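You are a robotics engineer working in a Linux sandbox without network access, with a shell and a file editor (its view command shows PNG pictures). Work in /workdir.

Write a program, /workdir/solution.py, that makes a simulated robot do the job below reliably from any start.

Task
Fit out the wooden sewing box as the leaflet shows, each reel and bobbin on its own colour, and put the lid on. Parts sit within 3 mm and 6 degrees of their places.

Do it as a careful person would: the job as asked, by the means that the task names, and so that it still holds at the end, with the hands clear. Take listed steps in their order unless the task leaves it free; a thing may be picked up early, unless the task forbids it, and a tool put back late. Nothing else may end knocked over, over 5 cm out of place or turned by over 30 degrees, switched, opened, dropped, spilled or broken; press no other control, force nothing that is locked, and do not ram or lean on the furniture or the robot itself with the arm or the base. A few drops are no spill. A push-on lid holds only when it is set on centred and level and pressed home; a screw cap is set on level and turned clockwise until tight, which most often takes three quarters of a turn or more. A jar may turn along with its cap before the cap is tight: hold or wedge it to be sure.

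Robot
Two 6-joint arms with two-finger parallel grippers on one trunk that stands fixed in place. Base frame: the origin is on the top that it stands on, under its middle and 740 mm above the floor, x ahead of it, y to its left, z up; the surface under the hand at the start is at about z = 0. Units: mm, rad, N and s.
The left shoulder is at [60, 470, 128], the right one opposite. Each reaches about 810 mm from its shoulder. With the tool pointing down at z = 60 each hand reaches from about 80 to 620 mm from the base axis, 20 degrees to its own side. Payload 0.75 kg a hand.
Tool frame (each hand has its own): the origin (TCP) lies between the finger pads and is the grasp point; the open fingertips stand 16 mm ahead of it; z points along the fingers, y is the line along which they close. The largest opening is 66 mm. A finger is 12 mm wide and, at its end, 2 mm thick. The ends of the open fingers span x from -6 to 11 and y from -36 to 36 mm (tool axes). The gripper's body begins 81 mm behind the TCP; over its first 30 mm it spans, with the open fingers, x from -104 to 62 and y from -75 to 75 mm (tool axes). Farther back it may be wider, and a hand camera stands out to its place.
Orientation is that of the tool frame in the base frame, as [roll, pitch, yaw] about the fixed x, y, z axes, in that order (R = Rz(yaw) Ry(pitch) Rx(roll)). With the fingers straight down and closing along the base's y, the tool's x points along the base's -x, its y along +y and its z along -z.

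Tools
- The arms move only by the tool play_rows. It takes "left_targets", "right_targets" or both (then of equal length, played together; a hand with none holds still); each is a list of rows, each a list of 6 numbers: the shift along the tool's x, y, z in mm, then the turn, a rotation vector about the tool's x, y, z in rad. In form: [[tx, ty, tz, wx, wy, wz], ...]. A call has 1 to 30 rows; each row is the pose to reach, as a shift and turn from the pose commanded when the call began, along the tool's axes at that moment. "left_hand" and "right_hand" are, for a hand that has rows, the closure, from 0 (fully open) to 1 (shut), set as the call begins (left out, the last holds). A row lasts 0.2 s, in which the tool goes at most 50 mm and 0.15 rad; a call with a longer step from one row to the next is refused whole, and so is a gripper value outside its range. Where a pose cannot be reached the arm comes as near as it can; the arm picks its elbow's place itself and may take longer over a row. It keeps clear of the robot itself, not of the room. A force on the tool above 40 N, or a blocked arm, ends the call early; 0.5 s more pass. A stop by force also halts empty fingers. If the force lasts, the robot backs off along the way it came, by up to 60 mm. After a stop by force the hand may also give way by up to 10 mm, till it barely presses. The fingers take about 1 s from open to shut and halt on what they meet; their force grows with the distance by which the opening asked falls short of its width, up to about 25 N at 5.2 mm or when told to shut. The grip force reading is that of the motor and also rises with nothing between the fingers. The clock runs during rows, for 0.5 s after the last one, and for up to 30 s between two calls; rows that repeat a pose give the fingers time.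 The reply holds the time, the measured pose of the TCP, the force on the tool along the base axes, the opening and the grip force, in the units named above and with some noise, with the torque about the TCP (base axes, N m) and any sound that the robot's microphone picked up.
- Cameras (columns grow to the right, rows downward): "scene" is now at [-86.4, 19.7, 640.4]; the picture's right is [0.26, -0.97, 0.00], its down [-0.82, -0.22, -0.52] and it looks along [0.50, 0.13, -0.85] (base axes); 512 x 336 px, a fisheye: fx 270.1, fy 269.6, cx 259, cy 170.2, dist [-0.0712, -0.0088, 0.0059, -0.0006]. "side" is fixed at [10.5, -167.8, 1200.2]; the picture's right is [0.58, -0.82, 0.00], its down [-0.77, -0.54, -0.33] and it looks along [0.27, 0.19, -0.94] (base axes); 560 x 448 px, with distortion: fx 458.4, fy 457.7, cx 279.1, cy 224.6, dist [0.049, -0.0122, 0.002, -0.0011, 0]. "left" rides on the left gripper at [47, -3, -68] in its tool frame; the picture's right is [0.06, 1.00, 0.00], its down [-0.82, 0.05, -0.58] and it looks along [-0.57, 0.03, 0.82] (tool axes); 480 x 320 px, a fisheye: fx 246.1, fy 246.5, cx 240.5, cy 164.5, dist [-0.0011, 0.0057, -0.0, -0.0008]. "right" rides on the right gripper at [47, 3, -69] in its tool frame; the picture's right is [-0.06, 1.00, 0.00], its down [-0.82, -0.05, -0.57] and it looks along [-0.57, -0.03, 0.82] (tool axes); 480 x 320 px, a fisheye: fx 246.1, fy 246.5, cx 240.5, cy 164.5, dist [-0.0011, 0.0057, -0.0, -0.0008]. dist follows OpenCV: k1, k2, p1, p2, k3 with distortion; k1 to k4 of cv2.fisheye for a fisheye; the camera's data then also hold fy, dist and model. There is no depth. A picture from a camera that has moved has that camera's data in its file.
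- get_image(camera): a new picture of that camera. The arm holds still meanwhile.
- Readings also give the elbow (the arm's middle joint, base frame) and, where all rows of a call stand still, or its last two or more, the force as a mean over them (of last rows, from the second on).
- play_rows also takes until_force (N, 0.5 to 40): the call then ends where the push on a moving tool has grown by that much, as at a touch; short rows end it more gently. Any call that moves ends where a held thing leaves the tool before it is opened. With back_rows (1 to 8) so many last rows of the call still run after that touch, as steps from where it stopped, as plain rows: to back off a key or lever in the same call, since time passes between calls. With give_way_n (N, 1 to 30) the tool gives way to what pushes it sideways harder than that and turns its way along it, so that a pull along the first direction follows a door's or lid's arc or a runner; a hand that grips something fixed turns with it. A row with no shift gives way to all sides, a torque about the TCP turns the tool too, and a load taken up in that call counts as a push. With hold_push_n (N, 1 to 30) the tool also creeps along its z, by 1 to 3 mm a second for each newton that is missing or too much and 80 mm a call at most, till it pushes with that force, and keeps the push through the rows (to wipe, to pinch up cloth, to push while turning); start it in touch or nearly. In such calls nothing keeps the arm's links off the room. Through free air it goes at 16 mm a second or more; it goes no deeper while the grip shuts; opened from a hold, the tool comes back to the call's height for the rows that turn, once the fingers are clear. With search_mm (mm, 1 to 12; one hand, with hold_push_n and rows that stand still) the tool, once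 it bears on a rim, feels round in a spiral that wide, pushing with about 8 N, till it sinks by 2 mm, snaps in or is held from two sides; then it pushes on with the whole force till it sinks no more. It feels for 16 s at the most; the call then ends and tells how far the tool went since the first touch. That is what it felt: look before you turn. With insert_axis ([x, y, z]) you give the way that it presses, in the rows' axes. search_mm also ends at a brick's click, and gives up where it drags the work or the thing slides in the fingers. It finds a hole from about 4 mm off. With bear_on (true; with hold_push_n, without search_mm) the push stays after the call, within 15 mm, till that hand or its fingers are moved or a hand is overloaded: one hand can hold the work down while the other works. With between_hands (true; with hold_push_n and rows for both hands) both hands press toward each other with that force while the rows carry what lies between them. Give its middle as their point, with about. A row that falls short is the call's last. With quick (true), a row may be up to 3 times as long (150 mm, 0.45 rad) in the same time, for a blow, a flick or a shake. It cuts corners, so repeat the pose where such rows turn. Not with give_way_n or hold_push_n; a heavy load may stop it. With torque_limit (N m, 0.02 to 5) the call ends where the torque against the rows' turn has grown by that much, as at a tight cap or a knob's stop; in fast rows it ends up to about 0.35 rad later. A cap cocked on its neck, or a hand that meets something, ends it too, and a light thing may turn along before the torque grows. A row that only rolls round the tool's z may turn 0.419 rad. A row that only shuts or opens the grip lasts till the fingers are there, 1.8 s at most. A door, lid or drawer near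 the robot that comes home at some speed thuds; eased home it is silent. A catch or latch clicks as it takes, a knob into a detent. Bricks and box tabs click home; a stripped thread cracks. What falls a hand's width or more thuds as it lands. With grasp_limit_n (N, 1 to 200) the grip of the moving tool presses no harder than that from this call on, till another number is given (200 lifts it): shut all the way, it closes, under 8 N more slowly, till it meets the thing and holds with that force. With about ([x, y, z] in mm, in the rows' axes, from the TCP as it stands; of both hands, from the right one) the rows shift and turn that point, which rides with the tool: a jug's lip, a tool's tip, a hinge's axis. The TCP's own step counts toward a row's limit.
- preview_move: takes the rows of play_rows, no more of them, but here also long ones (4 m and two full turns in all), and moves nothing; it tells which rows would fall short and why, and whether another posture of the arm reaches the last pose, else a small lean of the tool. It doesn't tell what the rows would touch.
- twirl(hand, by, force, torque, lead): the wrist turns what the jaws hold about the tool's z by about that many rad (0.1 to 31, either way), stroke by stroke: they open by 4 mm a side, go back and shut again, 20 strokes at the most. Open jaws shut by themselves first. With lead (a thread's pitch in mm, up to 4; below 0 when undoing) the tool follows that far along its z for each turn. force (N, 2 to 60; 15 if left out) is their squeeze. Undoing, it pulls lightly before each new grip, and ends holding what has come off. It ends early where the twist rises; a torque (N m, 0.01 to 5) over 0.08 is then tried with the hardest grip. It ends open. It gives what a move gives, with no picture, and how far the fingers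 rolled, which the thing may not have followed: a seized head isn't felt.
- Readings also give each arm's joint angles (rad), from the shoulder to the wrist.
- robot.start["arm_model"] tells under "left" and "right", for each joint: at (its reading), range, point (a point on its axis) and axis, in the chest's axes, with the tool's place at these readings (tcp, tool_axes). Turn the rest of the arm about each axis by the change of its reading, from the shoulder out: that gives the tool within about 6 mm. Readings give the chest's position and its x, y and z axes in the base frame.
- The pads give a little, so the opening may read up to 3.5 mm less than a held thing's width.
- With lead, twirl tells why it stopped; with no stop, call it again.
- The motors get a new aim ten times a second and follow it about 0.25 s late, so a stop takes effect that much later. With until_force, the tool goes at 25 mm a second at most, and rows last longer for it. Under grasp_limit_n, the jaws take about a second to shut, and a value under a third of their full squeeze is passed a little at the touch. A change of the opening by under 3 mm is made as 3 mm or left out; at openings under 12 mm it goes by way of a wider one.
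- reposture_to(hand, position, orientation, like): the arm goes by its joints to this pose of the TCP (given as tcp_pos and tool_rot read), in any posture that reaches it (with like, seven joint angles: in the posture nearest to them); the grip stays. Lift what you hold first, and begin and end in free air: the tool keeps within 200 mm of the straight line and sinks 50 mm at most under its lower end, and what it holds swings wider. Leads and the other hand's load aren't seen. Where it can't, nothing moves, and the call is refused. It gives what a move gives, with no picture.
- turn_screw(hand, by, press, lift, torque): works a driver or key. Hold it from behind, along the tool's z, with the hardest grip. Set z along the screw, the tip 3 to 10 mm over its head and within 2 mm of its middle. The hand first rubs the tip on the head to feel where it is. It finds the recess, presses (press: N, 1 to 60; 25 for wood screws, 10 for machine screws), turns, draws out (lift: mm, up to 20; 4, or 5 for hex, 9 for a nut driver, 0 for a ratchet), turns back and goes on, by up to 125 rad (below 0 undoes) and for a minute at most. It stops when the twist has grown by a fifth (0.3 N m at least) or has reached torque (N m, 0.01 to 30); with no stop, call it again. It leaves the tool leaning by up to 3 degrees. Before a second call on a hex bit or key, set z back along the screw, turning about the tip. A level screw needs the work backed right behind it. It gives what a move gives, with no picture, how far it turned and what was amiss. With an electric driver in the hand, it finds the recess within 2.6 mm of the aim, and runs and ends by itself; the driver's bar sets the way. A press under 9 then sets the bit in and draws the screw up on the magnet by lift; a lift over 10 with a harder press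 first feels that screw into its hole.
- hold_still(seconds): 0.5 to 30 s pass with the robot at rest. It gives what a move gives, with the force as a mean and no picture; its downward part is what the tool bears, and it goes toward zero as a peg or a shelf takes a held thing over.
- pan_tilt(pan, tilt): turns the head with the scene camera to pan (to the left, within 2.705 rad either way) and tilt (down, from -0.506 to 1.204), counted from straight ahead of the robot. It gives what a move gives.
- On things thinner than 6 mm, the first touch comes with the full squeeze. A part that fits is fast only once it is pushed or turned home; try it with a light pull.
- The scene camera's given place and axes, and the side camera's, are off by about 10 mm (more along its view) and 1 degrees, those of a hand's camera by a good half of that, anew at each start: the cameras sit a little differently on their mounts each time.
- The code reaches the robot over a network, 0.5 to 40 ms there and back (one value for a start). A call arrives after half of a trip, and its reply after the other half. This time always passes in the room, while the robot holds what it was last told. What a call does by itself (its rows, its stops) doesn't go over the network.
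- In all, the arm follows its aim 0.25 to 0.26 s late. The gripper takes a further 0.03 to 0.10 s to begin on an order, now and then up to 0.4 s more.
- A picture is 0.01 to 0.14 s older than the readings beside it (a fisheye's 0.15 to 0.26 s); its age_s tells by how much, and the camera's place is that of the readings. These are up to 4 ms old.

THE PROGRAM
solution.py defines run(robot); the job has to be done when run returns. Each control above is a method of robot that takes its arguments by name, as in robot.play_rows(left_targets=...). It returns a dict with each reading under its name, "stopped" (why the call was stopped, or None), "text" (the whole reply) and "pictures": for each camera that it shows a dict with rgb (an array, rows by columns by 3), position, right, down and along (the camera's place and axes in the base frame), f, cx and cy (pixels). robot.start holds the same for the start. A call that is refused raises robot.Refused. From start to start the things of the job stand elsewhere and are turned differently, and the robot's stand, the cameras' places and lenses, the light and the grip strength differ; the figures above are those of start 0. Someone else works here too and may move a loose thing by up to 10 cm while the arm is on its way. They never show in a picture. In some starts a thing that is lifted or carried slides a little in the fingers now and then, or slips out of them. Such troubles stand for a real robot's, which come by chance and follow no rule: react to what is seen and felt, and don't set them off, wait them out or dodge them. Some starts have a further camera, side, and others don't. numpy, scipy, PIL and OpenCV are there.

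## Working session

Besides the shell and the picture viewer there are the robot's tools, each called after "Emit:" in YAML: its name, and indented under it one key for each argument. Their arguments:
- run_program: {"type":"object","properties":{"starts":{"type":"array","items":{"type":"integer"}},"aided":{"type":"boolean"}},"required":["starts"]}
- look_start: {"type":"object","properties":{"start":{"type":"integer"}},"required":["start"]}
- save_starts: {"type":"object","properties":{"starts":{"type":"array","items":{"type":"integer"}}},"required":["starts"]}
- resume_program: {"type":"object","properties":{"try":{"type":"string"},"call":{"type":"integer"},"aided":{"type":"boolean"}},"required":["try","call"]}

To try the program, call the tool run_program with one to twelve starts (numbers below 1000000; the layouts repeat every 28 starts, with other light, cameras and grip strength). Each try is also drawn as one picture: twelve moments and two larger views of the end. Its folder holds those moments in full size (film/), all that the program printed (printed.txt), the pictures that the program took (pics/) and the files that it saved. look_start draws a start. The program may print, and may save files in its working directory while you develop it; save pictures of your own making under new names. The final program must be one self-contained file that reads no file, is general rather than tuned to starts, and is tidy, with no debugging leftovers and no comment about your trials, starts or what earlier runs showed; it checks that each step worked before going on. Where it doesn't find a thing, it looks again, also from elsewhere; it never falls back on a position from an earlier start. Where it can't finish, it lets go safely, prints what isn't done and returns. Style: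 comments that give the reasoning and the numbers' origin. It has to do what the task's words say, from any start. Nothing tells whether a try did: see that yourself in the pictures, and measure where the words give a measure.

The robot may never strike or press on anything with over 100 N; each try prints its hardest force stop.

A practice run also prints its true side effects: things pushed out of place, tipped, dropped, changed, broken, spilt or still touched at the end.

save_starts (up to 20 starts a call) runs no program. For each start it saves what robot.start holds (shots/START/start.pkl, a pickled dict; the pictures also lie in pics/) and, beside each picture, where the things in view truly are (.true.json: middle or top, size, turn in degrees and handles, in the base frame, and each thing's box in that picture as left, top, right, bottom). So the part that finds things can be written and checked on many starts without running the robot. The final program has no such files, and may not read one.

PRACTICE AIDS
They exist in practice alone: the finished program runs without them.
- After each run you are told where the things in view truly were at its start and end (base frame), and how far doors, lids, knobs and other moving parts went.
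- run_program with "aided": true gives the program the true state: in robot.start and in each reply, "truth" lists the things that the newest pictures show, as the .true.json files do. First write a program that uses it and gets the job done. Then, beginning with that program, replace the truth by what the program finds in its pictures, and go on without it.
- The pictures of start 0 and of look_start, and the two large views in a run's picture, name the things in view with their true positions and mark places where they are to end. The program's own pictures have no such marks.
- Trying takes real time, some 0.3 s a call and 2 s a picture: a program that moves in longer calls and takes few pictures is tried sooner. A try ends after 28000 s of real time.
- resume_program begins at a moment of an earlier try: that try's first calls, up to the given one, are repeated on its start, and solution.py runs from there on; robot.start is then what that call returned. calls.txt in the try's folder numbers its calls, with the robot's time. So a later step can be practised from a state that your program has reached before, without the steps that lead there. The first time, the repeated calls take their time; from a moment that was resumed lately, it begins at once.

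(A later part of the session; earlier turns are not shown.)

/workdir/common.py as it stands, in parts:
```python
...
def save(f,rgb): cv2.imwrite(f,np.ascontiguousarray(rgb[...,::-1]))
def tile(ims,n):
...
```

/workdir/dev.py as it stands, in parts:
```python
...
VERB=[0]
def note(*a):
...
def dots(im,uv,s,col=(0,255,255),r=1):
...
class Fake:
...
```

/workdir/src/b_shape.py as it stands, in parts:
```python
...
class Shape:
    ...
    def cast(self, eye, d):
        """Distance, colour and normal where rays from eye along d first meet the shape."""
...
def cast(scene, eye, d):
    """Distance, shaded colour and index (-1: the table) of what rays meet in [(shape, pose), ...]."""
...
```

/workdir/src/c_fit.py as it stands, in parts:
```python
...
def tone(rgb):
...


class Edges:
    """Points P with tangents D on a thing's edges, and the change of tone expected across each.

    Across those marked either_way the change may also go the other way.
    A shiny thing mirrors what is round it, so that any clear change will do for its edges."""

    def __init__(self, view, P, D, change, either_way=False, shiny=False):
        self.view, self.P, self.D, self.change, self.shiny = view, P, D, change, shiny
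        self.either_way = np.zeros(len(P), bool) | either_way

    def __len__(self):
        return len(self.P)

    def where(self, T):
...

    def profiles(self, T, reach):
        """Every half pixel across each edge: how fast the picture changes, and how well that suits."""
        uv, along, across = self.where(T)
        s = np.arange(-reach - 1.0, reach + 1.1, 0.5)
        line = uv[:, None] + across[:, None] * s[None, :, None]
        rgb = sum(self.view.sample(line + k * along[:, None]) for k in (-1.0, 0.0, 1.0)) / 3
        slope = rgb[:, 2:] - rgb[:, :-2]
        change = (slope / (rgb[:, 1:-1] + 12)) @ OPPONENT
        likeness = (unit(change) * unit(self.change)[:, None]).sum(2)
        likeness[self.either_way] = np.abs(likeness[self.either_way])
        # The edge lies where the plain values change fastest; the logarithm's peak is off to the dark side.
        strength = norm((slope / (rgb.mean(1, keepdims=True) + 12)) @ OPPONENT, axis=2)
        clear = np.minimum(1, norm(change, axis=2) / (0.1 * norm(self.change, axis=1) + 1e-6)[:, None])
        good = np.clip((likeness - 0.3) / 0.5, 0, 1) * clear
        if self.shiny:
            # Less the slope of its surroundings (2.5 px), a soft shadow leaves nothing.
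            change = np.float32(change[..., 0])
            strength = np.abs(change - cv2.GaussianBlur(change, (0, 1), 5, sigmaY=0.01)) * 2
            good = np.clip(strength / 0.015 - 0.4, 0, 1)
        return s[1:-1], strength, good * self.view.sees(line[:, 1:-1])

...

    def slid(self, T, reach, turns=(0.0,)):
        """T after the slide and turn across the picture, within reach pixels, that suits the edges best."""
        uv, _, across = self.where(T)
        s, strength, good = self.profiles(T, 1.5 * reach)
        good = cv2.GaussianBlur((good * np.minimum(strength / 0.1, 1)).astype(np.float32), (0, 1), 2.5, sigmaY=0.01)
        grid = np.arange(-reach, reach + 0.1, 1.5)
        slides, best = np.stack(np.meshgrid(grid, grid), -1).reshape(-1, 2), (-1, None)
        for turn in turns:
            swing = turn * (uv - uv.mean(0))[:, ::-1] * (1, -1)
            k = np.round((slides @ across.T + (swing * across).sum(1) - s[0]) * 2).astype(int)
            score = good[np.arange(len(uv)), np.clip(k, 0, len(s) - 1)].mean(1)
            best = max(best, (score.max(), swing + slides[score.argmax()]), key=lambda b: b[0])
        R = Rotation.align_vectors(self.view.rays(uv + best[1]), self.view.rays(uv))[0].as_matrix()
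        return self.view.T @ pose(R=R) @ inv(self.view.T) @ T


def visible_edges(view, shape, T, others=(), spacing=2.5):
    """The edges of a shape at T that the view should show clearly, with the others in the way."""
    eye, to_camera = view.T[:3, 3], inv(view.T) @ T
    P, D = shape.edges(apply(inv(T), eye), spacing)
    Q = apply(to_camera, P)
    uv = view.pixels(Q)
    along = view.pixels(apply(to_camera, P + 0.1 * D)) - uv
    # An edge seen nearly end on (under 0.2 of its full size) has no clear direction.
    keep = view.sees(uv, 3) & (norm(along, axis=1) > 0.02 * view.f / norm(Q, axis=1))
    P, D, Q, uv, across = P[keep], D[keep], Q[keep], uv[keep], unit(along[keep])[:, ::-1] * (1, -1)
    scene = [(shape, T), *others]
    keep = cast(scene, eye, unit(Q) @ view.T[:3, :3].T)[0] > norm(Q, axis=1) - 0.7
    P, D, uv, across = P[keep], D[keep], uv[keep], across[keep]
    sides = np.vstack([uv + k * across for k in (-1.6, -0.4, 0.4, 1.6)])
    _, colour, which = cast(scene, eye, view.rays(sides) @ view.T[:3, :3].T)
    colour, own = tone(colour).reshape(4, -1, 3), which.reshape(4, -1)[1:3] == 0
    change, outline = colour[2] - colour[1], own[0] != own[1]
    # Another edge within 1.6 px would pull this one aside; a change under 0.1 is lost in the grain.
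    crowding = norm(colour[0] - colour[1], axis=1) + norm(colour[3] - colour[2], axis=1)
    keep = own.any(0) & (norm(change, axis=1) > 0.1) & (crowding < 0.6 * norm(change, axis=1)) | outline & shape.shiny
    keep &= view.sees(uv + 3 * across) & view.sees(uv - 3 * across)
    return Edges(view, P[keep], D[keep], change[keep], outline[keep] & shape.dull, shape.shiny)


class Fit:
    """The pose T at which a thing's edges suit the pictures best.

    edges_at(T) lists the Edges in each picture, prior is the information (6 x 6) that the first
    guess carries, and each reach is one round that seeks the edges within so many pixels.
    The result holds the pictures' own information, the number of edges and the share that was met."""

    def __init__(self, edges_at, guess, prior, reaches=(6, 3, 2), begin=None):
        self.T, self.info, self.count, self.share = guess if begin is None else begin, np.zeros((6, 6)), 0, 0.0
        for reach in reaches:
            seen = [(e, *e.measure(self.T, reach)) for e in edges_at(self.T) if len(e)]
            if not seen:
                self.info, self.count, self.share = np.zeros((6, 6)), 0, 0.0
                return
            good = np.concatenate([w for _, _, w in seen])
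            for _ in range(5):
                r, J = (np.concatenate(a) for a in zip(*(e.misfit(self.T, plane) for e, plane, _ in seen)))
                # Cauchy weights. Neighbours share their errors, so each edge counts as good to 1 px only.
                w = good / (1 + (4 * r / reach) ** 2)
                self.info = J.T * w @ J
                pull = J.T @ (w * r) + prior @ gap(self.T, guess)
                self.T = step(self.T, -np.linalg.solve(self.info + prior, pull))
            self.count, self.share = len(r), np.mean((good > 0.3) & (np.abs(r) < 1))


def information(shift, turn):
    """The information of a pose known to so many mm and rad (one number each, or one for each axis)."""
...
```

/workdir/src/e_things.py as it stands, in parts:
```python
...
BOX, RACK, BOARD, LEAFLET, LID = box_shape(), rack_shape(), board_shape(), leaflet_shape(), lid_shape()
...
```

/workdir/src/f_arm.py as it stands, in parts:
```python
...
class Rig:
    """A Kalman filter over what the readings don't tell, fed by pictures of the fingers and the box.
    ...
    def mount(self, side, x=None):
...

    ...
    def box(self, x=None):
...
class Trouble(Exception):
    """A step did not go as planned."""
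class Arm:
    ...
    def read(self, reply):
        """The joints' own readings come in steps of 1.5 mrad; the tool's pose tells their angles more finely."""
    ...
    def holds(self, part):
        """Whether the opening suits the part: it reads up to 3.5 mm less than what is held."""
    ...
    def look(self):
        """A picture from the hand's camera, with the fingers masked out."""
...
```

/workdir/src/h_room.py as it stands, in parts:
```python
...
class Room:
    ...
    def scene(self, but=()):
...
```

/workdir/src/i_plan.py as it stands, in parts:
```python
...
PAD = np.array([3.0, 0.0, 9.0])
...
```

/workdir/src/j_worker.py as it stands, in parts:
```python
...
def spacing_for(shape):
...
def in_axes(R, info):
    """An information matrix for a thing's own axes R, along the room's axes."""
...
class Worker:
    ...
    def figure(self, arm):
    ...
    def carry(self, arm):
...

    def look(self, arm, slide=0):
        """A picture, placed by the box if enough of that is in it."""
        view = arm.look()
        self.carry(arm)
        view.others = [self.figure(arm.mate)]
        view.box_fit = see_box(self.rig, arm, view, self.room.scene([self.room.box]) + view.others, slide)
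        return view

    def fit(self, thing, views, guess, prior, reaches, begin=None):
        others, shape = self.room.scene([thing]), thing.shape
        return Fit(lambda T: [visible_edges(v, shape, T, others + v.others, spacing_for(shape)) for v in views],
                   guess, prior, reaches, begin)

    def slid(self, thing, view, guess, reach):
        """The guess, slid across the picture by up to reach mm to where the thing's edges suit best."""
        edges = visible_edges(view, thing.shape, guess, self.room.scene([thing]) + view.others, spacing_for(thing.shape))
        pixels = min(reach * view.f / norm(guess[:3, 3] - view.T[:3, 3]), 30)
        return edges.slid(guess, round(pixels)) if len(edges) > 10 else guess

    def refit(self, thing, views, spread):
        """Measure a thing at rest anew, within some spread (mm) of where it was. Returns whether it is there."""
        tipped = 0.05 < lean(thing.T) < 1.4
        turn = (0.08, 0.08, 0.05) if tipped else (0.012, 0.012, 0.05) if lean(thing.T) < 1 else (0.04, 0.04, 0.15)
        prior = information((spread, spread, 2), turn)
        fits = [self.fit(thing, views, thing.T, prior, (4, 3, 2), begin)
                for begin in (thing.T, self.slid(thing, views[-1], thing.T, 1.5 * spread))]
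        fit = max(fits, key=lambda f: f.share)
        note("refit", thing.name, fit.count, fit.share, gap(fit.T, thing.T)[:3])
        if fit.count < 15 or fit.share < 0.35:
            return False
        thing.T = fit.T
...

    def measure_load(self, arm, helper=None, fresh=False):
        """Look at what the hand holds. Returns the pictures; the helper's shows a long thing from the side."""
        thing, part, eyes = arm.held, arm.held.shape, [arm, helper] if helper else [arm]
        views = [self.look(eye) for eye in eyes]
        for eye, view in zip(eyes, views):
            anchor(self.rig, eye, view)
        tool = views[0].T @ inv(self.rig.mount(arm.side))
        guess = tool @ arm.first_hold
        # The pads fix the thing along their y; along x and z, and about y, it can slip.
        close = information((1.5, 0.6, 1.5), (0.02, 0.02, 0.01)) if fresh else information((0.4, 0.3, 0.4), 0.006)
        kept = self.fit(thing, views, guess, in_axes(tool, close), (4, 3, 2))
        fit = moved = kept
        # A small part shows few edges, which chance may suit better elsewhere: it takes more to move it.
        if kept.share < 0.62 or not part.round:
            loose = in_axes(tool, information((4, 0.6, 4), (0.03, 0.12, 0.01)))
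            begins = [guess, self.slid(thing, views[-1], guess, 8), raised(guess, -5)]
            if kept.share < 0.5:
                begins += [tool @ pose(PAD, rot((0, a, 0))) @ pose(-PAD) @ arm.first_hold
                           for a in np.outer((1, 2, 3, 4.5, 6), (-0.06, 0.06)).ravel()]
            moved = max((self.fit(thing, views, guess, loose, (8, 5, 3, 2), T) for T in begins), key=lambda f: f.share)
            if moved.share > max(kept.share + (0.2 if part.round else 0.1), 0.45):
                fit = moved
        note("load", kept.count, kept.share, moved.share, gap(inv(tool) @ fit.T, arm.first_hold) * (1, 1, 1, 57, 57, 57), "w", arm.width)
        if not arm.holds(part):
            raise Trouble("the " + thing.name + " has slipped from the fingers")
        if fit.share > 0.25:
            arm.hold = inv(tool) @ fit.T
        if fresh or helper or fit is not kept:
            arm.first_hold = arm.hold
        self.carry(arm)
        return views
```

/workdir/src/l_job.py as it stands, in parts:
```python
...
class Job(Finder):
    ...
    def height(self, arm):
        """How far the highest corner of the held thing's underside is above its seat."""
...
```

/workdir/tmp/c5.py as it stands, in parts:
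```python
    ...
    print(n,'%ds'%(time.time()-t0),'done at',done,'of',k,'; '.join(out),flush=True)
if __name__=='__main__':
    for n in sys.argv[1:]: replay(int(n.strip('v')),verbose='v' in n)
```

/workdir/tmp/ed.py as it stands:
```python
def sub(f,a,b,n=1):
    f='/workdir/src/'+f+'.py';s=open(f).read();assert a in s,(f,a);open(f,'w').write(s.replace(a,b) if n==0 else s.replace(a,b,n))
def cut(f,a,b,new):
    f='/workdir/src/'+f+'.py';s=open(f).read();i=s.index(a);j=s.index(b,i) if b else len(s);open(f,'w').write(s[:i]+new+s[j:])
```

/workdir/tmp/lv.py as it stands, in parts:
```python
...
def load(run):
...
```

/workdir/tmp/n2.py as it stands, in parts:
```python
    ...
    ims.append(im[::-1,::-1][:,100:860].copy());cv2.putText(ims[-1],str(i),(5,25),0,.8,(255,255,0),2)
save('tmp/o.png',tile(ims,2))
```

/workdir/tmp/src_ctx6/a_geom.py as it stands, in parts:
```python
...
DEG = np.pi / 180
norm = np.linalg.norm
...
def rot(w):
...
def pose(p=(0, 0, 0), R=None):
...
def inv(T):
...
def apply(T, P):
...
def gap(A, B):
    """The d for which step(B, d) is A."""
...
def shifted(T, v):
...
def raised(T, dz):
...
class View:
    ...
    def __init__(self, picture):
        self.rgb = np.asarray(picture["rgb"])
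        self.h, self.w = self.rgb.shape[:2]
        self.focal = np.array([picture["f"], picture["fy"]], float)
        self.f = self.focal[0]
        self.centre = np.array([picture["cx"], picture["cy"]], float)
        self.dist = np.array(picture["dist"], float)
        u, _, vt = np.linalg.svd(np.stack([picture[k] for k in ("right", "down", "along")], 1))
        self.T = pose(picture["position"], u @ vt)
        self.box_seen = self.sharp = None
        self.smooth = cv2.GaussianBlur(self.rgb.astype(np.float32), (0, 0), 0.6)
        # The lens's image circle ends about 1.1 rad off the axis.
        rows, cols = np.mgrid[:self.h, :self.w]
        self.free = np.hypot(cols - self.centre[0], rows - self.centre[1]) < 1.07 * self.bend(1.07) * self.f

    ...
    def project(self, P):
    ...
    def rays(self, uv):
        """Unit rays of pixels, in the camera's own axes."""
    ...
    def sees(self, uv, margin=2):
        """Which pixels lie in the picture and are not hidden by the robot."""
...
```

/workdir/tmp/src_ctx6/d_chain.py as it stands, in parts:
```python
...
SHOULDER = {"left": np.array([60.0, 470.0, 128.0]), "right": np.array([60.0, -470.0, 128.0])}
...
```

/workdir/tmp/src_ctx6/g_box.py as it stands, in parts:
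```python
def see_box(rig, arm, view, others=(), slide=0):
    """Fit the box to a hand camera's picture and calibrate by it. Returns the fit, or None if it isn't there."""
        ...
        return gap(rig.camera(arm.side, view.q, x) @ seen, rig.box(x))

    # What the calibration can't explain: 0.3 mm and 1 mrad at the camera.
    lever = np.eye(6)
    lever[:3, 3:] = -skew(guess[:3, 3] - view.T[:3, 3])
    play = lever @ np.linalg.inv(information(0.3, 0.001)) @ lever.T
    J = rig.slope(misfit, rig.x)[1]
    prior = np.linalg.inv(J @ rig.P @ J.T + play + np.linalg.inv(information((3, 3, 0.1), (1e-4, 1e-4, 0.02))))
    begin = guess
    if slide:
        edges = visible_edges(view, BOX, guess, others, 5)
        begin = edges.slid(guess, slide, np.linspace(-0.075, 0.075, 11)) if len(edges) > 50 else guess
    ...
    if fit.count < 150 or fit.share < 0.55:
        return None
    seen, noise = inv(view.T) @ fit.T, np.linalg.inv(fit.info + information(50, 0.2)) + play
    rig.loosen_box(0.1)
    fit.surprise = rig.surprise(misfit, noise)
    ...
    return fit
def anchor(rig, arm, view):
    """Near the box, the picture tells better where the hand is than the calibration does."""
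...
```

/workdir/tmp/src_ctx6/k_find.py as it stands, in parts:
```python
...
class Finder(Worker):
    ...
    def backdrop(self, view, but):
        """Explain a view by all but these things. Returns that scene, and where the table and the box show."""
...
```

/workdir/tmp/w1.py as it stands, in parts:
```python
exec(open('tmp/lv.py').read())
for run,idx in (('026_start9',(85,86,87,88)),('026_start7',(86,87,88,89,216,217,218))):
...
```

View /workdir/runs/026_start7/film.png

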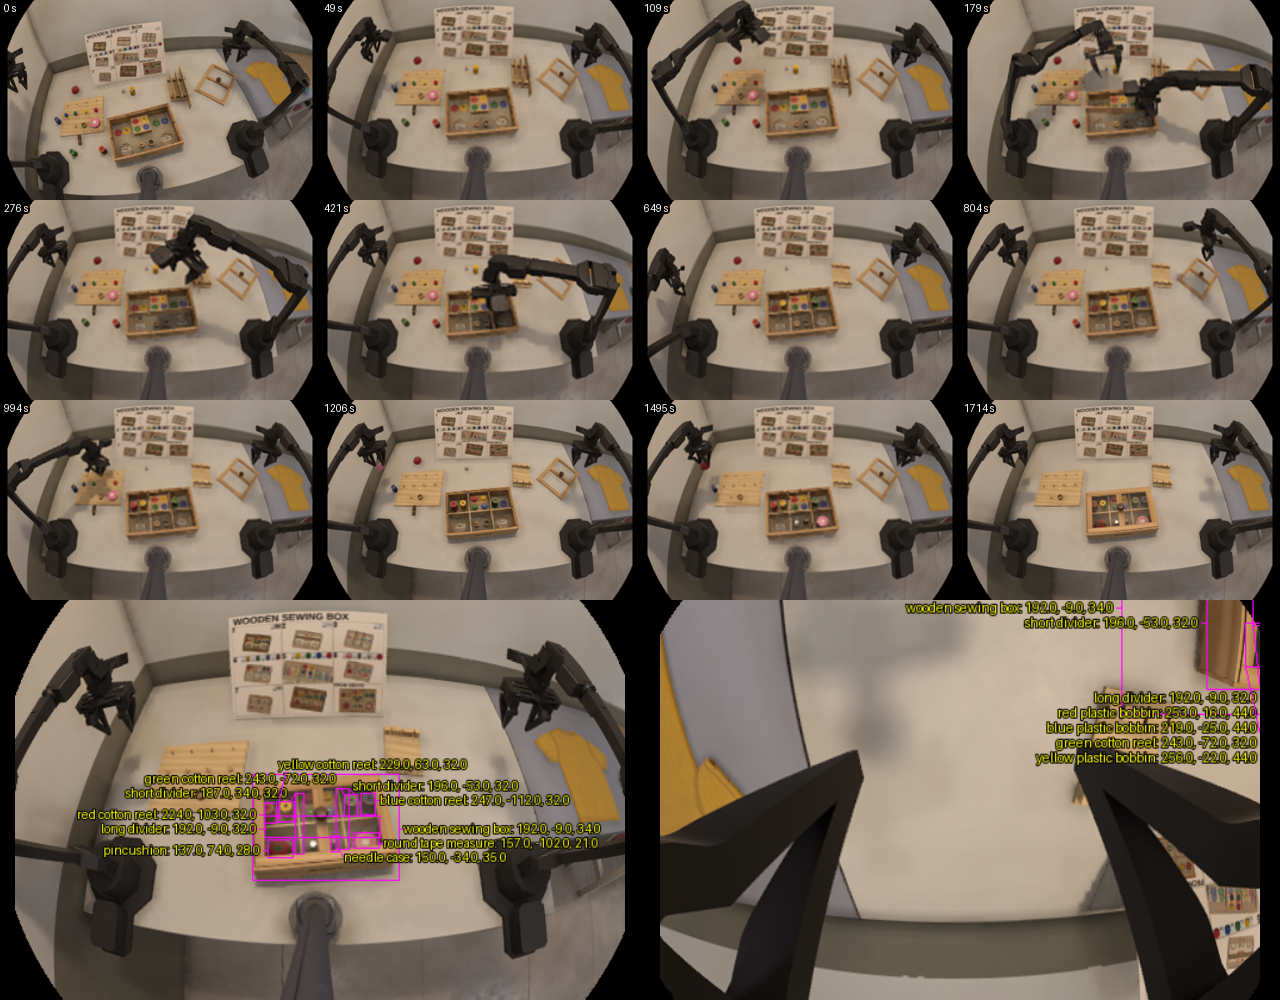

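```bash
cd /workdir; python - <<'E'
exec(open('tmp/ed.py').read())
cut('c_fit','    Across those marked either_way','    def __len__','''    Across those marked either_way the change may also go the other way; where none is given, any clear
    change will do. That goes for all edges of a shiny thing, which mirrors what is round it."""

    def __init__(self, view, P, D, change, either_way=False, shiny=False):
        self.view, self.P, self.D, self.change, self.shiny = view, P, D, change, shiny
        self.either_way, self.vague = np.zeros(len(P), bool) | either_way, ~change.any(1)

''')
sub('c_fit','''        if self.shiny:
''','''        good[self.vague] = np.clip(norm(change[self.vague], axis=2) / 0.04 - 0.4, 0, 1)
        if self.shiny:
''')
cut('c_fit','    def slid(','def visible_edges','''    def suits(self, T, reach, moves):
        """How well the edges suit the picture after each of many moves of their pixels (moves x edges x 2)."""
        s, strength, good = self.profiles(T, reach)
        good = cv2.GaussianBlur((good * np.minimum(strength / 0.1, 1)).astype(np.float32), (0, 1), 2.5, sigmaY=0.01)
        k = np.round((np.einsum("mei,ei->me", moves, self.where(T)[2]) - s[0]) * 2).astype(int)
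        return good[np.arange(len(self)), np.clip(k, 0, len(s) - 1)].mean(1)

    def slid(self, T, reach, turns=(0.0,)):
        """T after the slide and turn across the picture, within reach pixels, that suits the edges best."""
        uv, grid = self.where(T)[0], np.arange(-reach, reach + 0.1, 1.5, np.float32)
        slides, best = np.stack(np.meshgrid(grid, grid), -1).reshape(-1, 1, 2), (-1, None)
        for turn in turns:
            moves = slides + np.float32(turn * (uv - uv.mean(0))[:, ::-1] * (1, -1))
            score = self.suits(T, 1.5 * reach, moves)
            best = max(best, (score.max(), moves[score.argmax()]), key=lambda b: b[0])
        R = Rotation.align_vectors(self.view.rays(uv + best[1]), self.view.rays(uv))[0].as_matrix()
        return self.view.T @ pose(R=R) @ inv(self.view.T) @ T


''')
sub('c_fit','''def visible_edges(view, shape, T, others=(), spacing=2.5):
    """The edges of a shape at T that the view should show clearly, with the others in the way."""''',
'''def visible_edges(view, shape, T, others=(), spacing=2.5, whole=False):
    """The edges of a shape at T that the view should show clearly, with the others in the way.

    With whole, all of its outline counts, whatever lies behind it."""''')
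cut('c_fit','    _, colour, which = cast(scene, eye, view.rays(sides)','class Fit','''    far, colour, which = cast(scene, eye, view.rays(sides) @ view.T[:3, :3].T)
    colour, own = tone(colour).reshape(4, -1, 3), which.reshape(4, -1)[1:3] == 0
    change, outline = colour[2] - colour[1], own[0] != own[1]
    # Another edge within 1.6 px would pull this one aside; a change under 0.1 is lost in the grain.
    crowding = norm(colour[0] - colour[1], axis=1) + norm(colour[3] - colour[2], axis=1)
    keep = own.any(0) & (norm(change, axis=1) > 0.1) & (crowding < 0.6 * norm(change, axis=1))
    if whole or shape.shiny:
        keep, change[outline] = keep | outline, 0
    keep &= view.sees(uv + 3 * across) & view.sees(uv - 3 * across)
    return Edges(view, P[keep], D[keep], change[keep], outline[keep] & shape.dull, shape.shiny)


''')
sub('c_fit','    far, colour, which = cast(scene, eye, view.rays(sides)','    _, colour, which = cast(scene, eye, view.rays(sides)')
cut('j_worker','    def look(self, arm','    def slid(','''    def look(self, arm, slide=0):
        """A picture, placed by the box if enough of that is in it."""
        view = arm.look()
        self.carry(arm)
        view.others = [self.figure(arm.mate)]
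        view.box_fit = see_box(self.rig, arm, view, self.room.scene([self.room.box]) + view.others, slide)
        return view

    def fit(self, thing, views, guess, prior, reaches, begin=None):
        """Fit a thing to pictures. Seen from the side, a held one has to do without a known backdrop."""
        others, shape = self.room.scene([thing]), thing.shape
        return Fit(lambda T: [visible_edges(v, shape, T, others + v.others, spacing_for(shape), v.from_the_side)
                              for v in views], guess, prior, reaches, begin)

    def swung(self, thing, view, tool, guess):
        """The guess for a held thing, after the swing and slide between the pads that suits a side view best."""
        others, pad = self.room.scene([thing]) + view.others, tool @ pose(PAD)
        for swings, along, up in ((np.arange(-24, 24.1, 0.6), [0], np.arange(-9, 9.1, 1.5)),
                                  (np.arange(-1.2, 1.3, 0.3), np.arange(-9, 9.1, 1.5), np.arange(-3, 3.1, 1))):
            edges = visible_edges(view, thing.shape, guess, others, 3, True)
            if len(edges) > 20:
                slips = np.array(list(itertools.product(swings, along, up)))
                poses = np.array([shifted(pad @ pose(R=rot((0, a * DEG, 0))) @ inv(pad) @ guess, guess[:3, :3] @ (x, 0, z))
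                                  for a, x, z in slips])
                moves = view.project(np.einsum("nij,ej->nei", poses[:, :3, :3], edges.P) + poses[:, None, :3, 3])
                score = edges.suits(guess, 70, moves - edges.where(guess)[0]) - np.abs(slips) @ (0.002, 0.004, 0.006)
                guess = poses[score.argmax()]
        return guess

''')
sub('a_geom','self.box_seen = self.sharp = None','self.box_seen, self.sharp, self.from_the_side = None, None, False')
cut('j_worker','    def measure_load(',None,'''    def measure_load(self, arm, helper=None, fresh=False):
        """Look at what the hand holds. Returns the pictures; the helper's shows a long thing from the side."""
        thing, part, eyes = arm.held, arm.held.shape, [arm, helper] if helper else [arm]
        if not arm.holds(part):
            raise Trouble("the " + thing.name + " has slipped from the fingers")
        views = [self.look(eye) for eye in eyes]
        for eye, view in zip(eyes, views):
            anchor(self.rig, eye, view)
            view.from_the_side = eye is helper
        tool = views[0].T @ inv(self.rig.mount(arm.side))
        guess = tool @ arm.first_hold
        # The pads fix the thing along their y; along x and z, and about y, it can slip.
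        close = information((1.5, 0.6, 1.5), (0.02, 0.02, 0.01)) if fresh else information((0.4, 0.3, 0.4), 0.006)
        loose = in_axes(tool, information((4, 0.6, 4), (0.03, 0.12, 0.01)))
        if helper:
            guess = self.swung(thing, views[1], tool, guess)
            close = information((1.5, 0.4, 1.5), (0.006, 0.02, 0.006))
        fit = kept = moved = self.fit(thing, views, guess, in_axes(tool, close), (4, 3, 2))
        # Chance may suit a few edges better elsewhere, so it takes a clear gain to believe in a slip.
        if kept.share < 0.62 and not helper:
            begins = [guess, self.slid(thing, views[0], guess, 8), raised(guess, -5)]
            begins += [tool @ pose(PAD, rot((0, a, 0))) @ pose(-PAD) @ arm.first_hold
                       for a in np.outer((1, 2, 3, 4.5, 6), (-0.06, 0.06)).ravel() if kept.share < 0.5]
            moved = max((self.fit(thing, views, guess, loose, (8, 5, 3, 2), T) for T in begins), key=lambda f: f.share)
            if moved.share > max(kept.share + 0.2, 0.55):
                fit = moved
        note("load", kept.count, kept.share, moved.share, gap(inv(tool) @ fit.T, arm.first_hold) * (1, 1, 1, 57, 57, 57), "w", arm.width)
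        if fit.share > 0.25:
            arm.hold = inv(tool) @ fit.T
            if fresh or helper or fit is not kept:
                arm.first_hold = arm.hold
        self.carry(arm)
        return views


''')
cut('g_box','    begin = guess','    seen, noise','''    fit = Fit(lambda T: [visible_edges(view, BOX, T, others)], guess, prior, (4, 2))
    if slide or fit.count > 150 and fit.share < 0.62:
        # In a posture that the calibration hasn't met, the box may show some 15 px off.
        edges, turns = visible_edges(view, BOX, guess, others, 5), np.arange(-5, 6) * 0.015 if slide else (-0.015, 0, 0.015)
        if len(edges) > 50:
            fit = max(fit, Fit(lambda T: [visible_edges(view, BOX, T, others)], guess, prior, (10, 6, 3, 2),
                               edges.slid(guess, slide or 16, turns)), key=lambda f: f.share)
    if fit.count < 150 or fit.share < 0.55:
        return None
''')
E
cat > tmp/n3.py <<'E'
# replay of the load measurements with a helper: n3.py run first last [pics to draw]
exec(open('tmp/lv.py').read())
def worker(e):
    W=Job.__new__(Job);W.rig=Rig();W.rig.x=e['x'].copy();arm=[.004]*3+[.006]*3+[.5]*3+[.002]*3+[1]*3
    W.rig.P=np.diag(np.square(arm+arm+[.5,.5,.003]));W.room=Room(W.rig);W.arms={}
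    for s in SHOULDER:
        a=W.arms[s]=Arm.__new__(Arm);a.rig=W.rig;a.side=s;a.tweak=np.eye(4);a.rested=3;a.robot=Fake({});a.held=None;a.hold=a.first_hold=np.eye(4);a.force=np.zeros(3)
    W.arms['left'].mate,W.arms['right'].mate=W.arms['right'],W.arms['left'];return W
def feed(W,e):
    a=W.arms[e['side']];p=dict(e['pic']);p['rgb']=cv2.imdecode(p['rgb'],1);a.robot.pics={a.side:p};a.q=e['q'];a.width=e['width'];a.mate.q,a.mate.width=e['other'];return a
def setroom(W,e):
    r=W.room
    for t,(n,T) in zip((r.rack,r.board,r.leaflet,*r.kit),e['things']): t.T=T
    for t,s in zip(r.kit,e['seated']): t.seated=s
def draw(W,v,th,label):
    im=big(np.clip(v.rgb*1.3,0,255).astype(np.uint8),2)
    ed=visible_edges(v,th.shape,th.T,W.room.scene([th])+v.others,3,v.from_the_side);dots(im,v.project(apply(th.T,ed.P)),2)
    ed=visible_edges(v,BOX,W.rig.box(),W.room.scene([W.room.box])+v.others,6);dots(im,v.project(apply(W.rig.box(),ed.P)),2,(255,0,255))
    im=im[::-1,::-1][160:,100:860].copy();cv2.putText(im,str(label),(5,25),0,.8,(255,255,0),2);return im
if __name__=='__main__':
  L=load(sys.argv[1])['log'];ims=[];VERB[0]=1;W=None;show=list(map(int,sys.argv[4:]))
  for i in range(int(sys.argv[2]),min(int(sys.argv[3]),len(L)-1)):
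    e,h=L[i-1],L[i]
    if not e['held']: continue
    if L[i-2]['held']!=e['held'] and (L[i-2]['side']==e['side']) or W is None:
        W=worker(e);a=W.arms[e['side']];a.hold=a.first_hold=e['hold']
    setroom(W,e);a=feed(W,e);th=a.held=[t for t in W.room.kit if t.name==e['held'] and not t.seated][0]
    if abs(gap(a.hold,e['hold'])[3:]).max()>1.5: a.hold=a.first_hold=e['hold']
    if h['side']!=e['side'] and np.allclose(h['other'][0],e['q'],atol=2e-3) and np.allclose(e['other'][0],h['q'],atol=5e-3):
        feed(W,h);print(i+1,end=' ');t0=time.time();vs=W.measure_load(a,a.mate);print('     ',[v.box_fit and round(v.box_fit.share,2).item() for v in vs],round(time.time()-t0,1),end=' ');W.height(a)
        if i+1 in show: ims.append(draw(W,vs[1],th,i+1))
  if ims: save('tmp/o.png',tile(ims,2))
E
./py tmp/n3.py 026_start17 48 80 52 54 56 62 64 66
```

```text
52 load 146 0.68 0.68 [-0.46 -0.03  2.    0.23 -0.   -0.03] w 2.70
      [0.81, 0.86] 0.4 off [ 1.81 -0.51 67.98] [ 0.27 -0.33  0.1 ] [0. 0. 0.]
54 load 144 0.62 0.62 [-0.2  -0.06  0.31  0.05 -0.22  0.11] w 2.70
      [0.82, 0.87] 0.3 off [ 2.59  0.95 58.04] [ 1.56 -8.78  1.38] [0. 0. 0.]
56 load 155 0.61 0.61 [-3.57 -0.   -1.53  0.16 -4.86  0.23] w 2.70
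      [0.73, 0.8] 0.3 off [ 6.18  1.28 39.19] [  1.71 -12.34   0.77] [0. 0. 0.]
58 load 155 0.62 0.62 [-0.2   0.    0.27 -0.06 -0.39 -0.02] w 2.70
      [0.77, 0.88] 0.3 off [ 3.42  0.78 53.52] [ 1.84 -7.9   0.79] [0. 0. 0.]
60 load 156 0.54 0.54 [-0.25 -0.14 -0.63 -0.1  -0.17  0.36] w 2.90
      [0.7, 0.83] 0.3 off [ 3.21  0.44 42.86] [ 2.05 -8.89  0.89] [0. 0. 0.]
62 load 156 0.62 0.62 [-0.42  0.08 -0.03  0.03 -1.12 -0.09] w 2.70
      [0.76, 0.86] 0.3 off [ 3.29  1.25 52.37] [ 1.34 -6.53  0.98] [0. 0. 0.]
64 load 155 0.59 0.59 [-1.47  0.07 -0.59  0.22 -1.74  0.12] w 2.90
      [0.71, 0.85] 0.3 off [ 9.3   1.66 43.02] [  1.74 -19.61   1.08] [0. 0. 0.]
66 load 167 0.59 0.59 [ 0.83 -0.44  0.06 -0.03  1.64 -0.1 ] w 2.90
      [0.61, 0.79] 0.4 off [10.02 -0.75 29.45] [  0.99 -18.84   0.63] [0. 0. 0.]
68 load 161 0.60 0.60 [-0.56  0.11 -0.4   0.05 -1.29 -0.03] w 2.70
      [0.7, 0.8] 0.3 off [17.27  0.28 30.86] [  0.86 -20.41   1.55] [0. 0. 0.]
70 load 157 0.62 0.62 [ 0.19  0.06  0.19  0.08  0.49 -0.11] w 2.70
      [0.72, 0.8] 0.3 off [14.    0.4  35.97] [  1.49 -23.94   1.26] [0. 0. 0.]
72 load 161 0.53 0.53 [-0.08 -0.   -0.07  0.09 -0.22  0.05] w 2.70
      [0.72, 0.83] 0.3 off [14.14 -0.31 36.1 ] [  1.37 -24.1    1.35] [0. 0. 0.]
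74 load 168 0.56 0.56 [-0.08 -0.29  0.06 -0.04 -0.4   0.04] w 2.70
      [0.76, 0.88] 0.3 off [12.65 -1.04 58.36] [  1.54 -24.14   1.01] [0. 0. 0.]
76 load 182 0.60 0.60 [-0.23 -0.36 -0.12  0.15  0.9   0.11] w 3.10
      [0.77, 0.86] 0.3 off [12.49 -1.56 47.08] [  1.29 -23.68   0.17] [0. 0. 0.]
78 load 168 0.61 0.61 [-0.12  0.13  0.18  0.14 -0.79 -0.08] w 2.70
      [0.8, 0.89] 0.3 off [ 9.61 -1.97 59.51] [  1.17 -23.91  -0.03] [0. 0. 0.]
80 load 163 0.64 0.64 [ 0.23 -0.1  -0.29  0.13 -0.02  0.15] w 2.70
      [0.75, 0.84] 0.3 off [13.25 -0.19 43.56] [  1.28 -21.47  -0.04] [0. 0. 0.]
```

View /workdir/tmp/o.png

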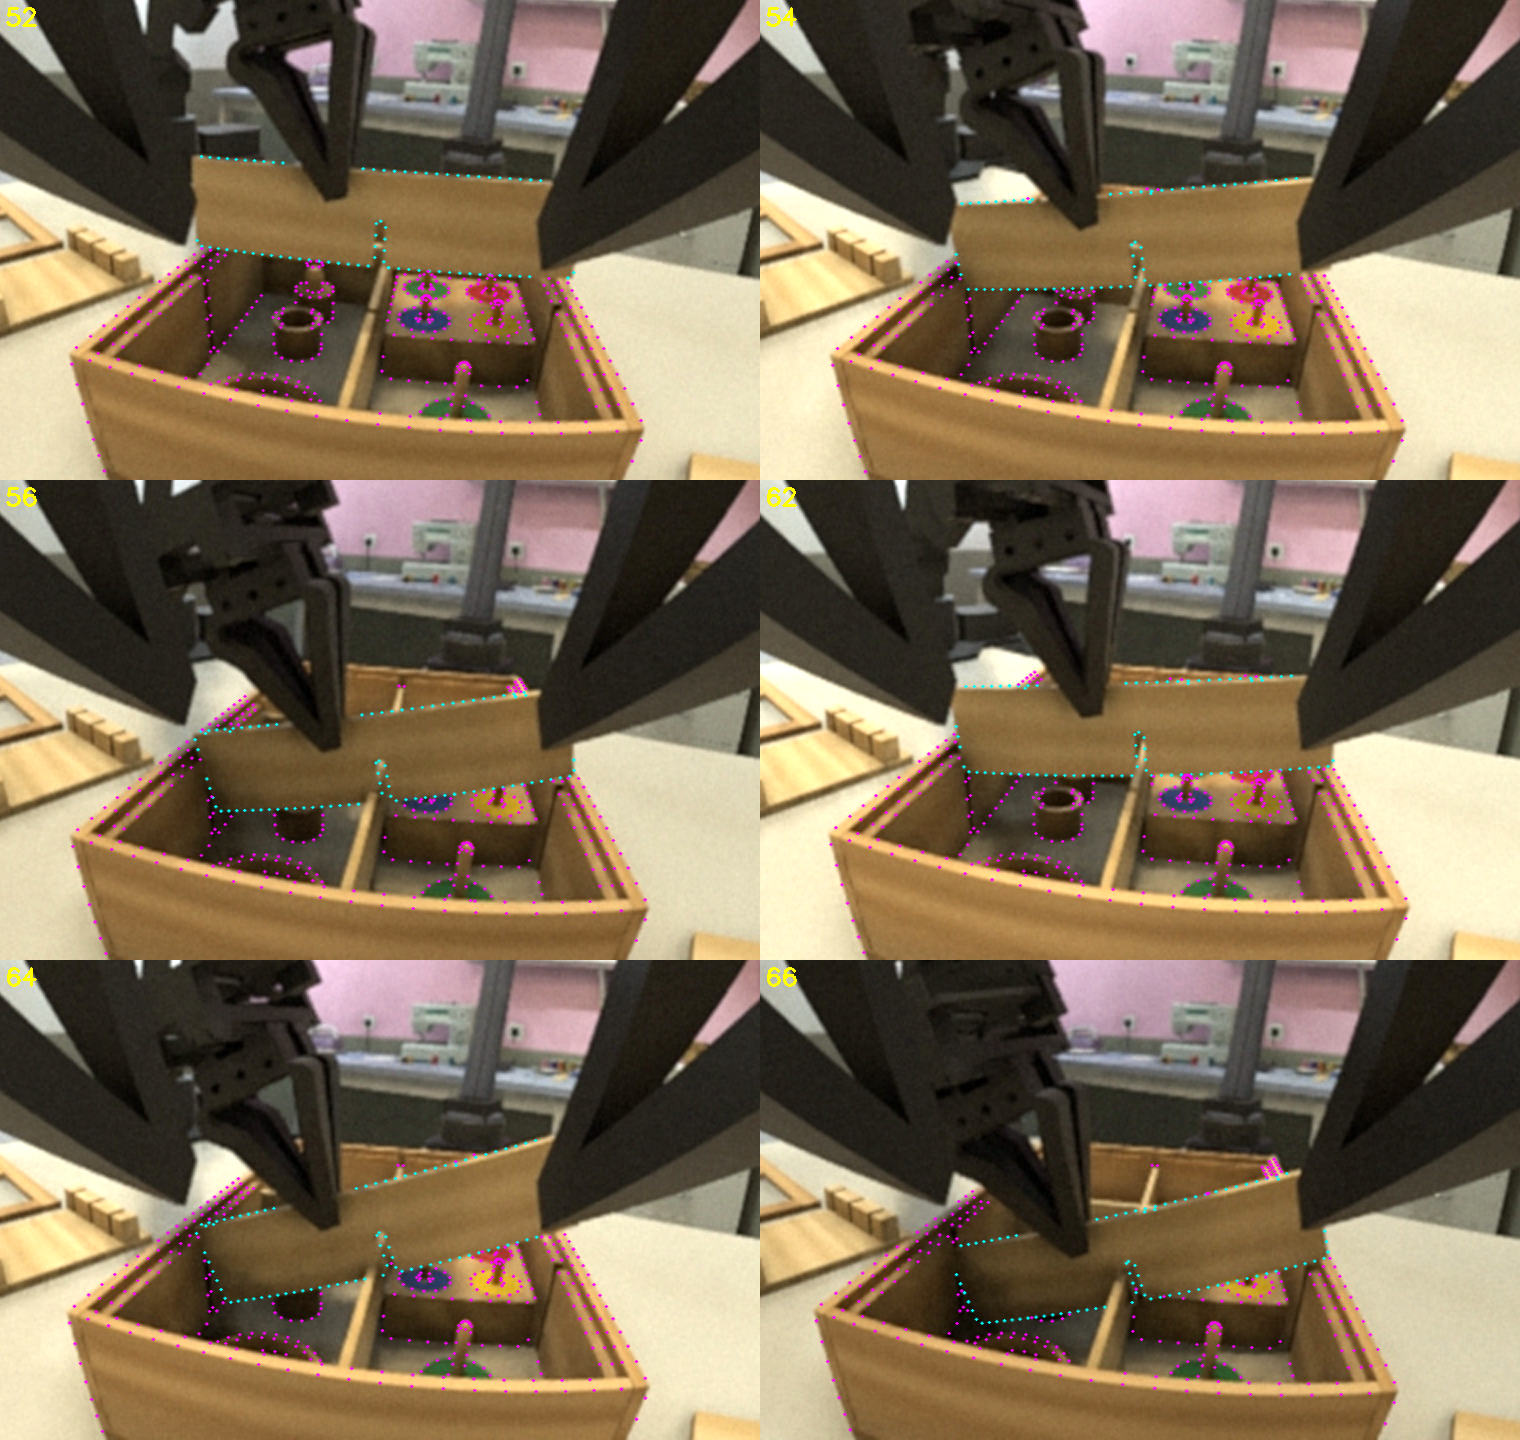

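```bash
cd /workdir; f(){ ./py tmp/n3.py "$@" | paste - - | sed 's/  */ /g;s/\[0. 0. 0.\]//' | cut -c1-170; }; f 026_start4 20 44 24 30 32 34; for s in 0 12; do echo $s;  f 026_start$s 14 80; done
```

```text
24 load 283 0.85 0.85 [ 0.08 0.61 0.02 0.21 -0.03 -0.3 ] w 2.80	 [0.84, 0.86] 0.6 off [-4.37 2.58 68.45] [0.01 0.14 0.19] 
26 load 309 0.86 0.86 [ 0.15 0.04 0.17 0.1 -0.03 0.08] w 2.80	 [0.83, 0.87] 0.3 off [-5.72 -0.54 58.51] [-0.46 0.13 0.13] 
28 load 284 0.86 0.86 [-0.62 -0.1 -0.98 0.01 -0.75 -0.01] w 2.80	 [0.82, 0.87] 0.3 off [-4.87 0.86 57.13] [-0.11 1.2 0.05] 
30 load 298 0.86 0.86 [ 0.11 0.04 0.11 0.01 -0.04 0.03] w 2.80	 [0.83, 0.87] 0.4 off [-5.25 -0.86 57.16] [-0.46 0.75 0.14] 
32 load 227 0.78 0.78 [-2.26 0.13 -4.71 -0.03 -4.12 -0.21] w 2.80	 [0.81, 0.85] 0.3 off [-6.86 0.07 46.63] [-0.28 5.11 0.37] 
34 load 237 0.80 0.80 [-2.8 -0.04 -9.44 -0.13 -6.9 -0.13] w 2.80	 [0.78, 0.82] 0.3 off [-12.14 1.78 30.34] [ 0.09 12.84 0. ] 
36 load 213 0.92 0.92 [-0.48 -0.02 -1.98 0.07 -1.83 0.12] w 2.80	 [0.84, 0.88] 0.3 off [-4.42 1.19 55.91] [-0.15 2.35 0.15] 
38 load 197 0.70 0.70 [-1.58 -0. -6.33 -0.14 -5.27 0.15] w 2.80	 [0.86, 0.83] 0.3 off [-7.6 1.07 40.29] [-0.37 7.93 0.13] 
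40 load 179 0.89 0.89 [-0.1 -0.15 -5.29 -0.03 -3.87 0.05] w 2.80	 [0.85, 0.87] 0.3 off [-2.26 0.06 49.74] [-0.4 3.64 0.03] 
42 load 185 0.81 0.81 [-0.77 0.19 -4.25 -0.11 -3.6 -0.08] w 2.80	 [0.85, 0.85] 0.3 off [-6.48 1.72 45.28] [-0.31 5.24 -0.06] 
0
28 load 258 0.63 0.63 [-4.39 0.11 0.12 -0. 4.79 0.18] w 3.00	 [0.86, 0.89] 0.4 off [-3.58 -2.05 69.61] [-0.48 -3.51 0.56] 
30 load 284 0.52 0.52 [ 0.07 -0.09 0.08 -0.05 0.05 -0.08] w 3.00	 [0.84, 0.92] 0.3 off [-13.86 1.32 62.78] [3.37 0.12 0.68] 
32 load 287 0.52 0.52 [-1.65 -0.17 -3.83 -0.04 -3.04 0.12] w 3.00	 [0.83, 0.9] 0.3 off [-15.16 1.24 51.29] [3.11 3.34 0.37] 
34 load 297 0.63 0.63 [ -4.78 -0.37 -14.19 0.51 -10.56 0.14] w 3.00	 [0.85, 0.73] 0.3 off [-16.74 -0.86 30.4 ] [ 3.13 13.18 0.49] 
36 load 232 0.55 0.55 [-0.42 0.35 -1.97 0.08 -1.54 -0.25] w 3.00	 [0.83, 0.88] 0.3 off [-15.04 1.41 62. ] [4.65 1.38 0.28] 
38 load 251 0.53 0.53 [-0.52 -0.09 -2.73 -0.16 -2.2 0.12] w 3.00	 [0.84, 0.87] 0.3 off [-14.82 1.74 50.59] [ 4.39 3.58 -0.04] 
40 load 233 0.57 0.57 [-0.1 0.1 -0.39 0.06 -0.05 -0.13] w 3.00	 [0.82, 0.89] 0.3 off [ 0.15 0.35 61.67] [ 4.21 -0.1 0.07] 
42 load 250 0.52 0.52 [ 0.03 -0.05 -0.21 -0.03 -0.16 0.04] w 3.00	 [0.83, 0.88] 0.3 off [-0.45 1.28 46.05] [ 3.99 -0.04 0.02] 
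44 load 258 0.64 0.64 [ 0.06 -0.52 -0.98 -0.63 -0.39 -0.06] w 3.00	 [0.87, 0.8] 0.3 off [ 0.32 1.87 -0.41] [3.41 0.16 0.23] 
52 load 171 0.66 0.66 [-0.49 -0.14 0.23 0.03 0.01 0.06] w 3.00	 [0.85, 0.78] 0.3 off [ 3.01 -0.38 69.65] [-0.05 0.04 -0.07] 
54 load 174 0.63 0.63 [-0.36 -0.04 0.24 0.13 -0.08 0.14] w 3.00	 [0.81, 0.78] 0.3 off [-0.81 0.65 60.94] [-0.23 -0.05 -0.03] 
56 load 183 0.61 0.61 [ 0.12 0.14 -0.07 -0.02 0.2 0.04] w 3.00	 [0.77, 0.79] 0.3 off [ 0.22 -0.16 44.77] [-0.06 0.66 -0.13] 
58 load 138 0.75 0.75 [ 0.14 -0.1 0.39 -0.12 0.35 -0.05] w 3.00	 [0.67, 0.79] 0.3 off [ 0.79 -0.62 -0.04] [-0.17 0.09 -0.09] 
66 load 166 0.70 0.70 [ 0.7 -0.18 1.54 0.18 1.87 0.22] w 3.00	 [0.86, 0.81] 0.3 off [ 1.72 0.88 67.69] [ 0.72 1.74 -0.74] 
68 load 175 0.73 0.73 [-0.03 -0.02 -0.04 0.14 -0.18 0.03] w 3.00	 [0.85, 0.82] 0.3 off [-1.18 0.38 62.06] [1.13 0.05 0.11] 
70 load 176 0.66 0.66 [-0.1 -0.07 0.2 0.07 0.09 -0.02] w 3.00	 [0.84, 0.81] 0.3 off [ 0.85 0.65 55.41] [ 0.57 -0.68 -0.09] 
72 load 188 0.76 0.76 [-0.15 0.06 -0.1 0.19 -0.27 0.17] w 3.00	 [0.87, 0.81] 0.3 off [-0.85 0.41 61.27] [ 0.55 -0.08 -0.06] 
74 load 183 0.76 0.76 [ 0.25 0.13 0.39 -0.05 0.05 -0.08] w 3.00	 [0.79, 0.8] 0.3 off [-0.3 -0.26 44.3 ] [ 0.37 -0.33 -0.31] 
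76 load 147 0.76 0.76 [ 0.15 0.08 -0.23 0.04 0.59 0.13] w 3.00	 [None, 0.79] 0.4 off [ 0.03 0.17 -0.17] [ 0.59 0.11 -0.33] 
12
32 load 217 0.79 0.79 [ 0.24 0.03 0.13 0.32 -0.11 0.02] w 3.00	 [0.89, 0.86] 0.4 off [-0.91 2.04 68.18] [ 0.22 0.23 -0.06] 
34 load 222 0.72 0.72 [-0.04 -0.09 0.07 0.12 -0.06 -0.02] w 3.00	 [0.9, 0.85] 0.3 off [ 0.96 1.03 60.8 ] [ 0.11 -0.11 -0.24] 
36 load 223 0.71 0.71 [ 0.6 -0.03 0.8 0.11 0.69 -0.06] w 3.00	 [0.87, 0.86] 0.3 off [ 0.78 -0.29 50.49] [ 0.46 -0.42 -0.18] 
38 load 208 0.79 0.79 [-0.51 -0.12 -0.93 0.14 -0.58 -0.07] w 3.00	 [0.89, 0.86] 0.3 off [ 0.3 0.38 61.52] [ 0.4 -0.16 0.12] 
40 load 222 0.70 0.70 [ 0.42 0.15 0.72 -0.11 0.47 -0.08] w 3.00	 [0.88, 0.85] 0.3 off [ 0.42 0.3 44.77] [ 0.21 -0.54 -0.04] 
42 load 240 0.85 0.85 [-0.42 0.17 -1.01 -0.23 -0.4 0.03] w 3.00	 [0.79, 0.87] 0.3 off [-0.31 0.57 0.45] [ 0.22 0.25 -0.04] 
54 load 164 0.70 0.70 [1.14 0.43 5.01 0.19 4.21 0.27] w 3.00	 [0.81, 0.84] 0.3 off [ 0.36 -0.13 64.09] [ 0.59 -4.27 -0.55] 
56 load 161 0.77 0.77 [-0.11 0.12 0.09 -0.07 0.01 0.05] w 3.00	 [0.82, 0.86] 0.3 off [-0.01 0.16 60.96] [ 0.49 -0.08 -0.77] 
58 load 181 0.60 0.60 [-0.04 0.08 1.63 -0.08 -0.23 -0.27] w 3.00	 [0.83, 0.85] 0.3 off [-0.12 -0.32 44.7 ] [ 0.75 0.12 -0.42] 
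60 load 128 0.73 0.73 [-0.05 -0.17 -1.08 -0.01 0.03 -0.08] w 3.00	 [0.81, 0.89] 0.3 off [ 0.27 0.01 -0.59] [-0.14 0.02 -0.06] 
69 load 167 0.71 0.71 [ 1.99 0.15 1.16 0.2 2.53 -0.1 ] w 3.00	 [0.85, 0.81] 0.3 off [-1.94 0.28 65.94] [-0.1 2.99 0.01] 
71 load 171 0.78 0.78 [ 0.04 -0.09 -0. 0.11 0.06 -0.01] w 3.00	 [0.84, 0.83] 0.3 off [-2.41 0.07 59.3 ] [0.17 2.92 0.36] 
73 load 172 0.69 0.69 [ 0.01 -0.09 0.06 0.08 -0.12 -0.06] w 3.00	 [0.81, 0.82] 0.3 off [ 0.61 0.51 50.39] [ 0.1 0.09 -0.1 ] 
75 load 171 0.72 0.72 [-0.04 -0.07 -0.14 0.11 0.08 -0.05] w 3.00	 [0.81, 0.81] 0.3 off [-0.92 -0.35 60.1 ] [-0.37 0.58 -0.06] 
77 load 174 0.70 0.70 [ 0.07 -0.05 0.19 0.07 -0.01 -0. ] w 3.00	 [0.81, 0.82] 0.3 off [-0.1 -1.28 50.99] [-0.09 0.03 -0.05] 
79 load 166 0.75 0.75 [-0.05 -0.06 0.01 0.08 -0. -0.04] w 3.00	 [0.82, 0.83] 0.3 off [-0.24 0.52 62.04] [-0.3 0.44 0.15] 
```

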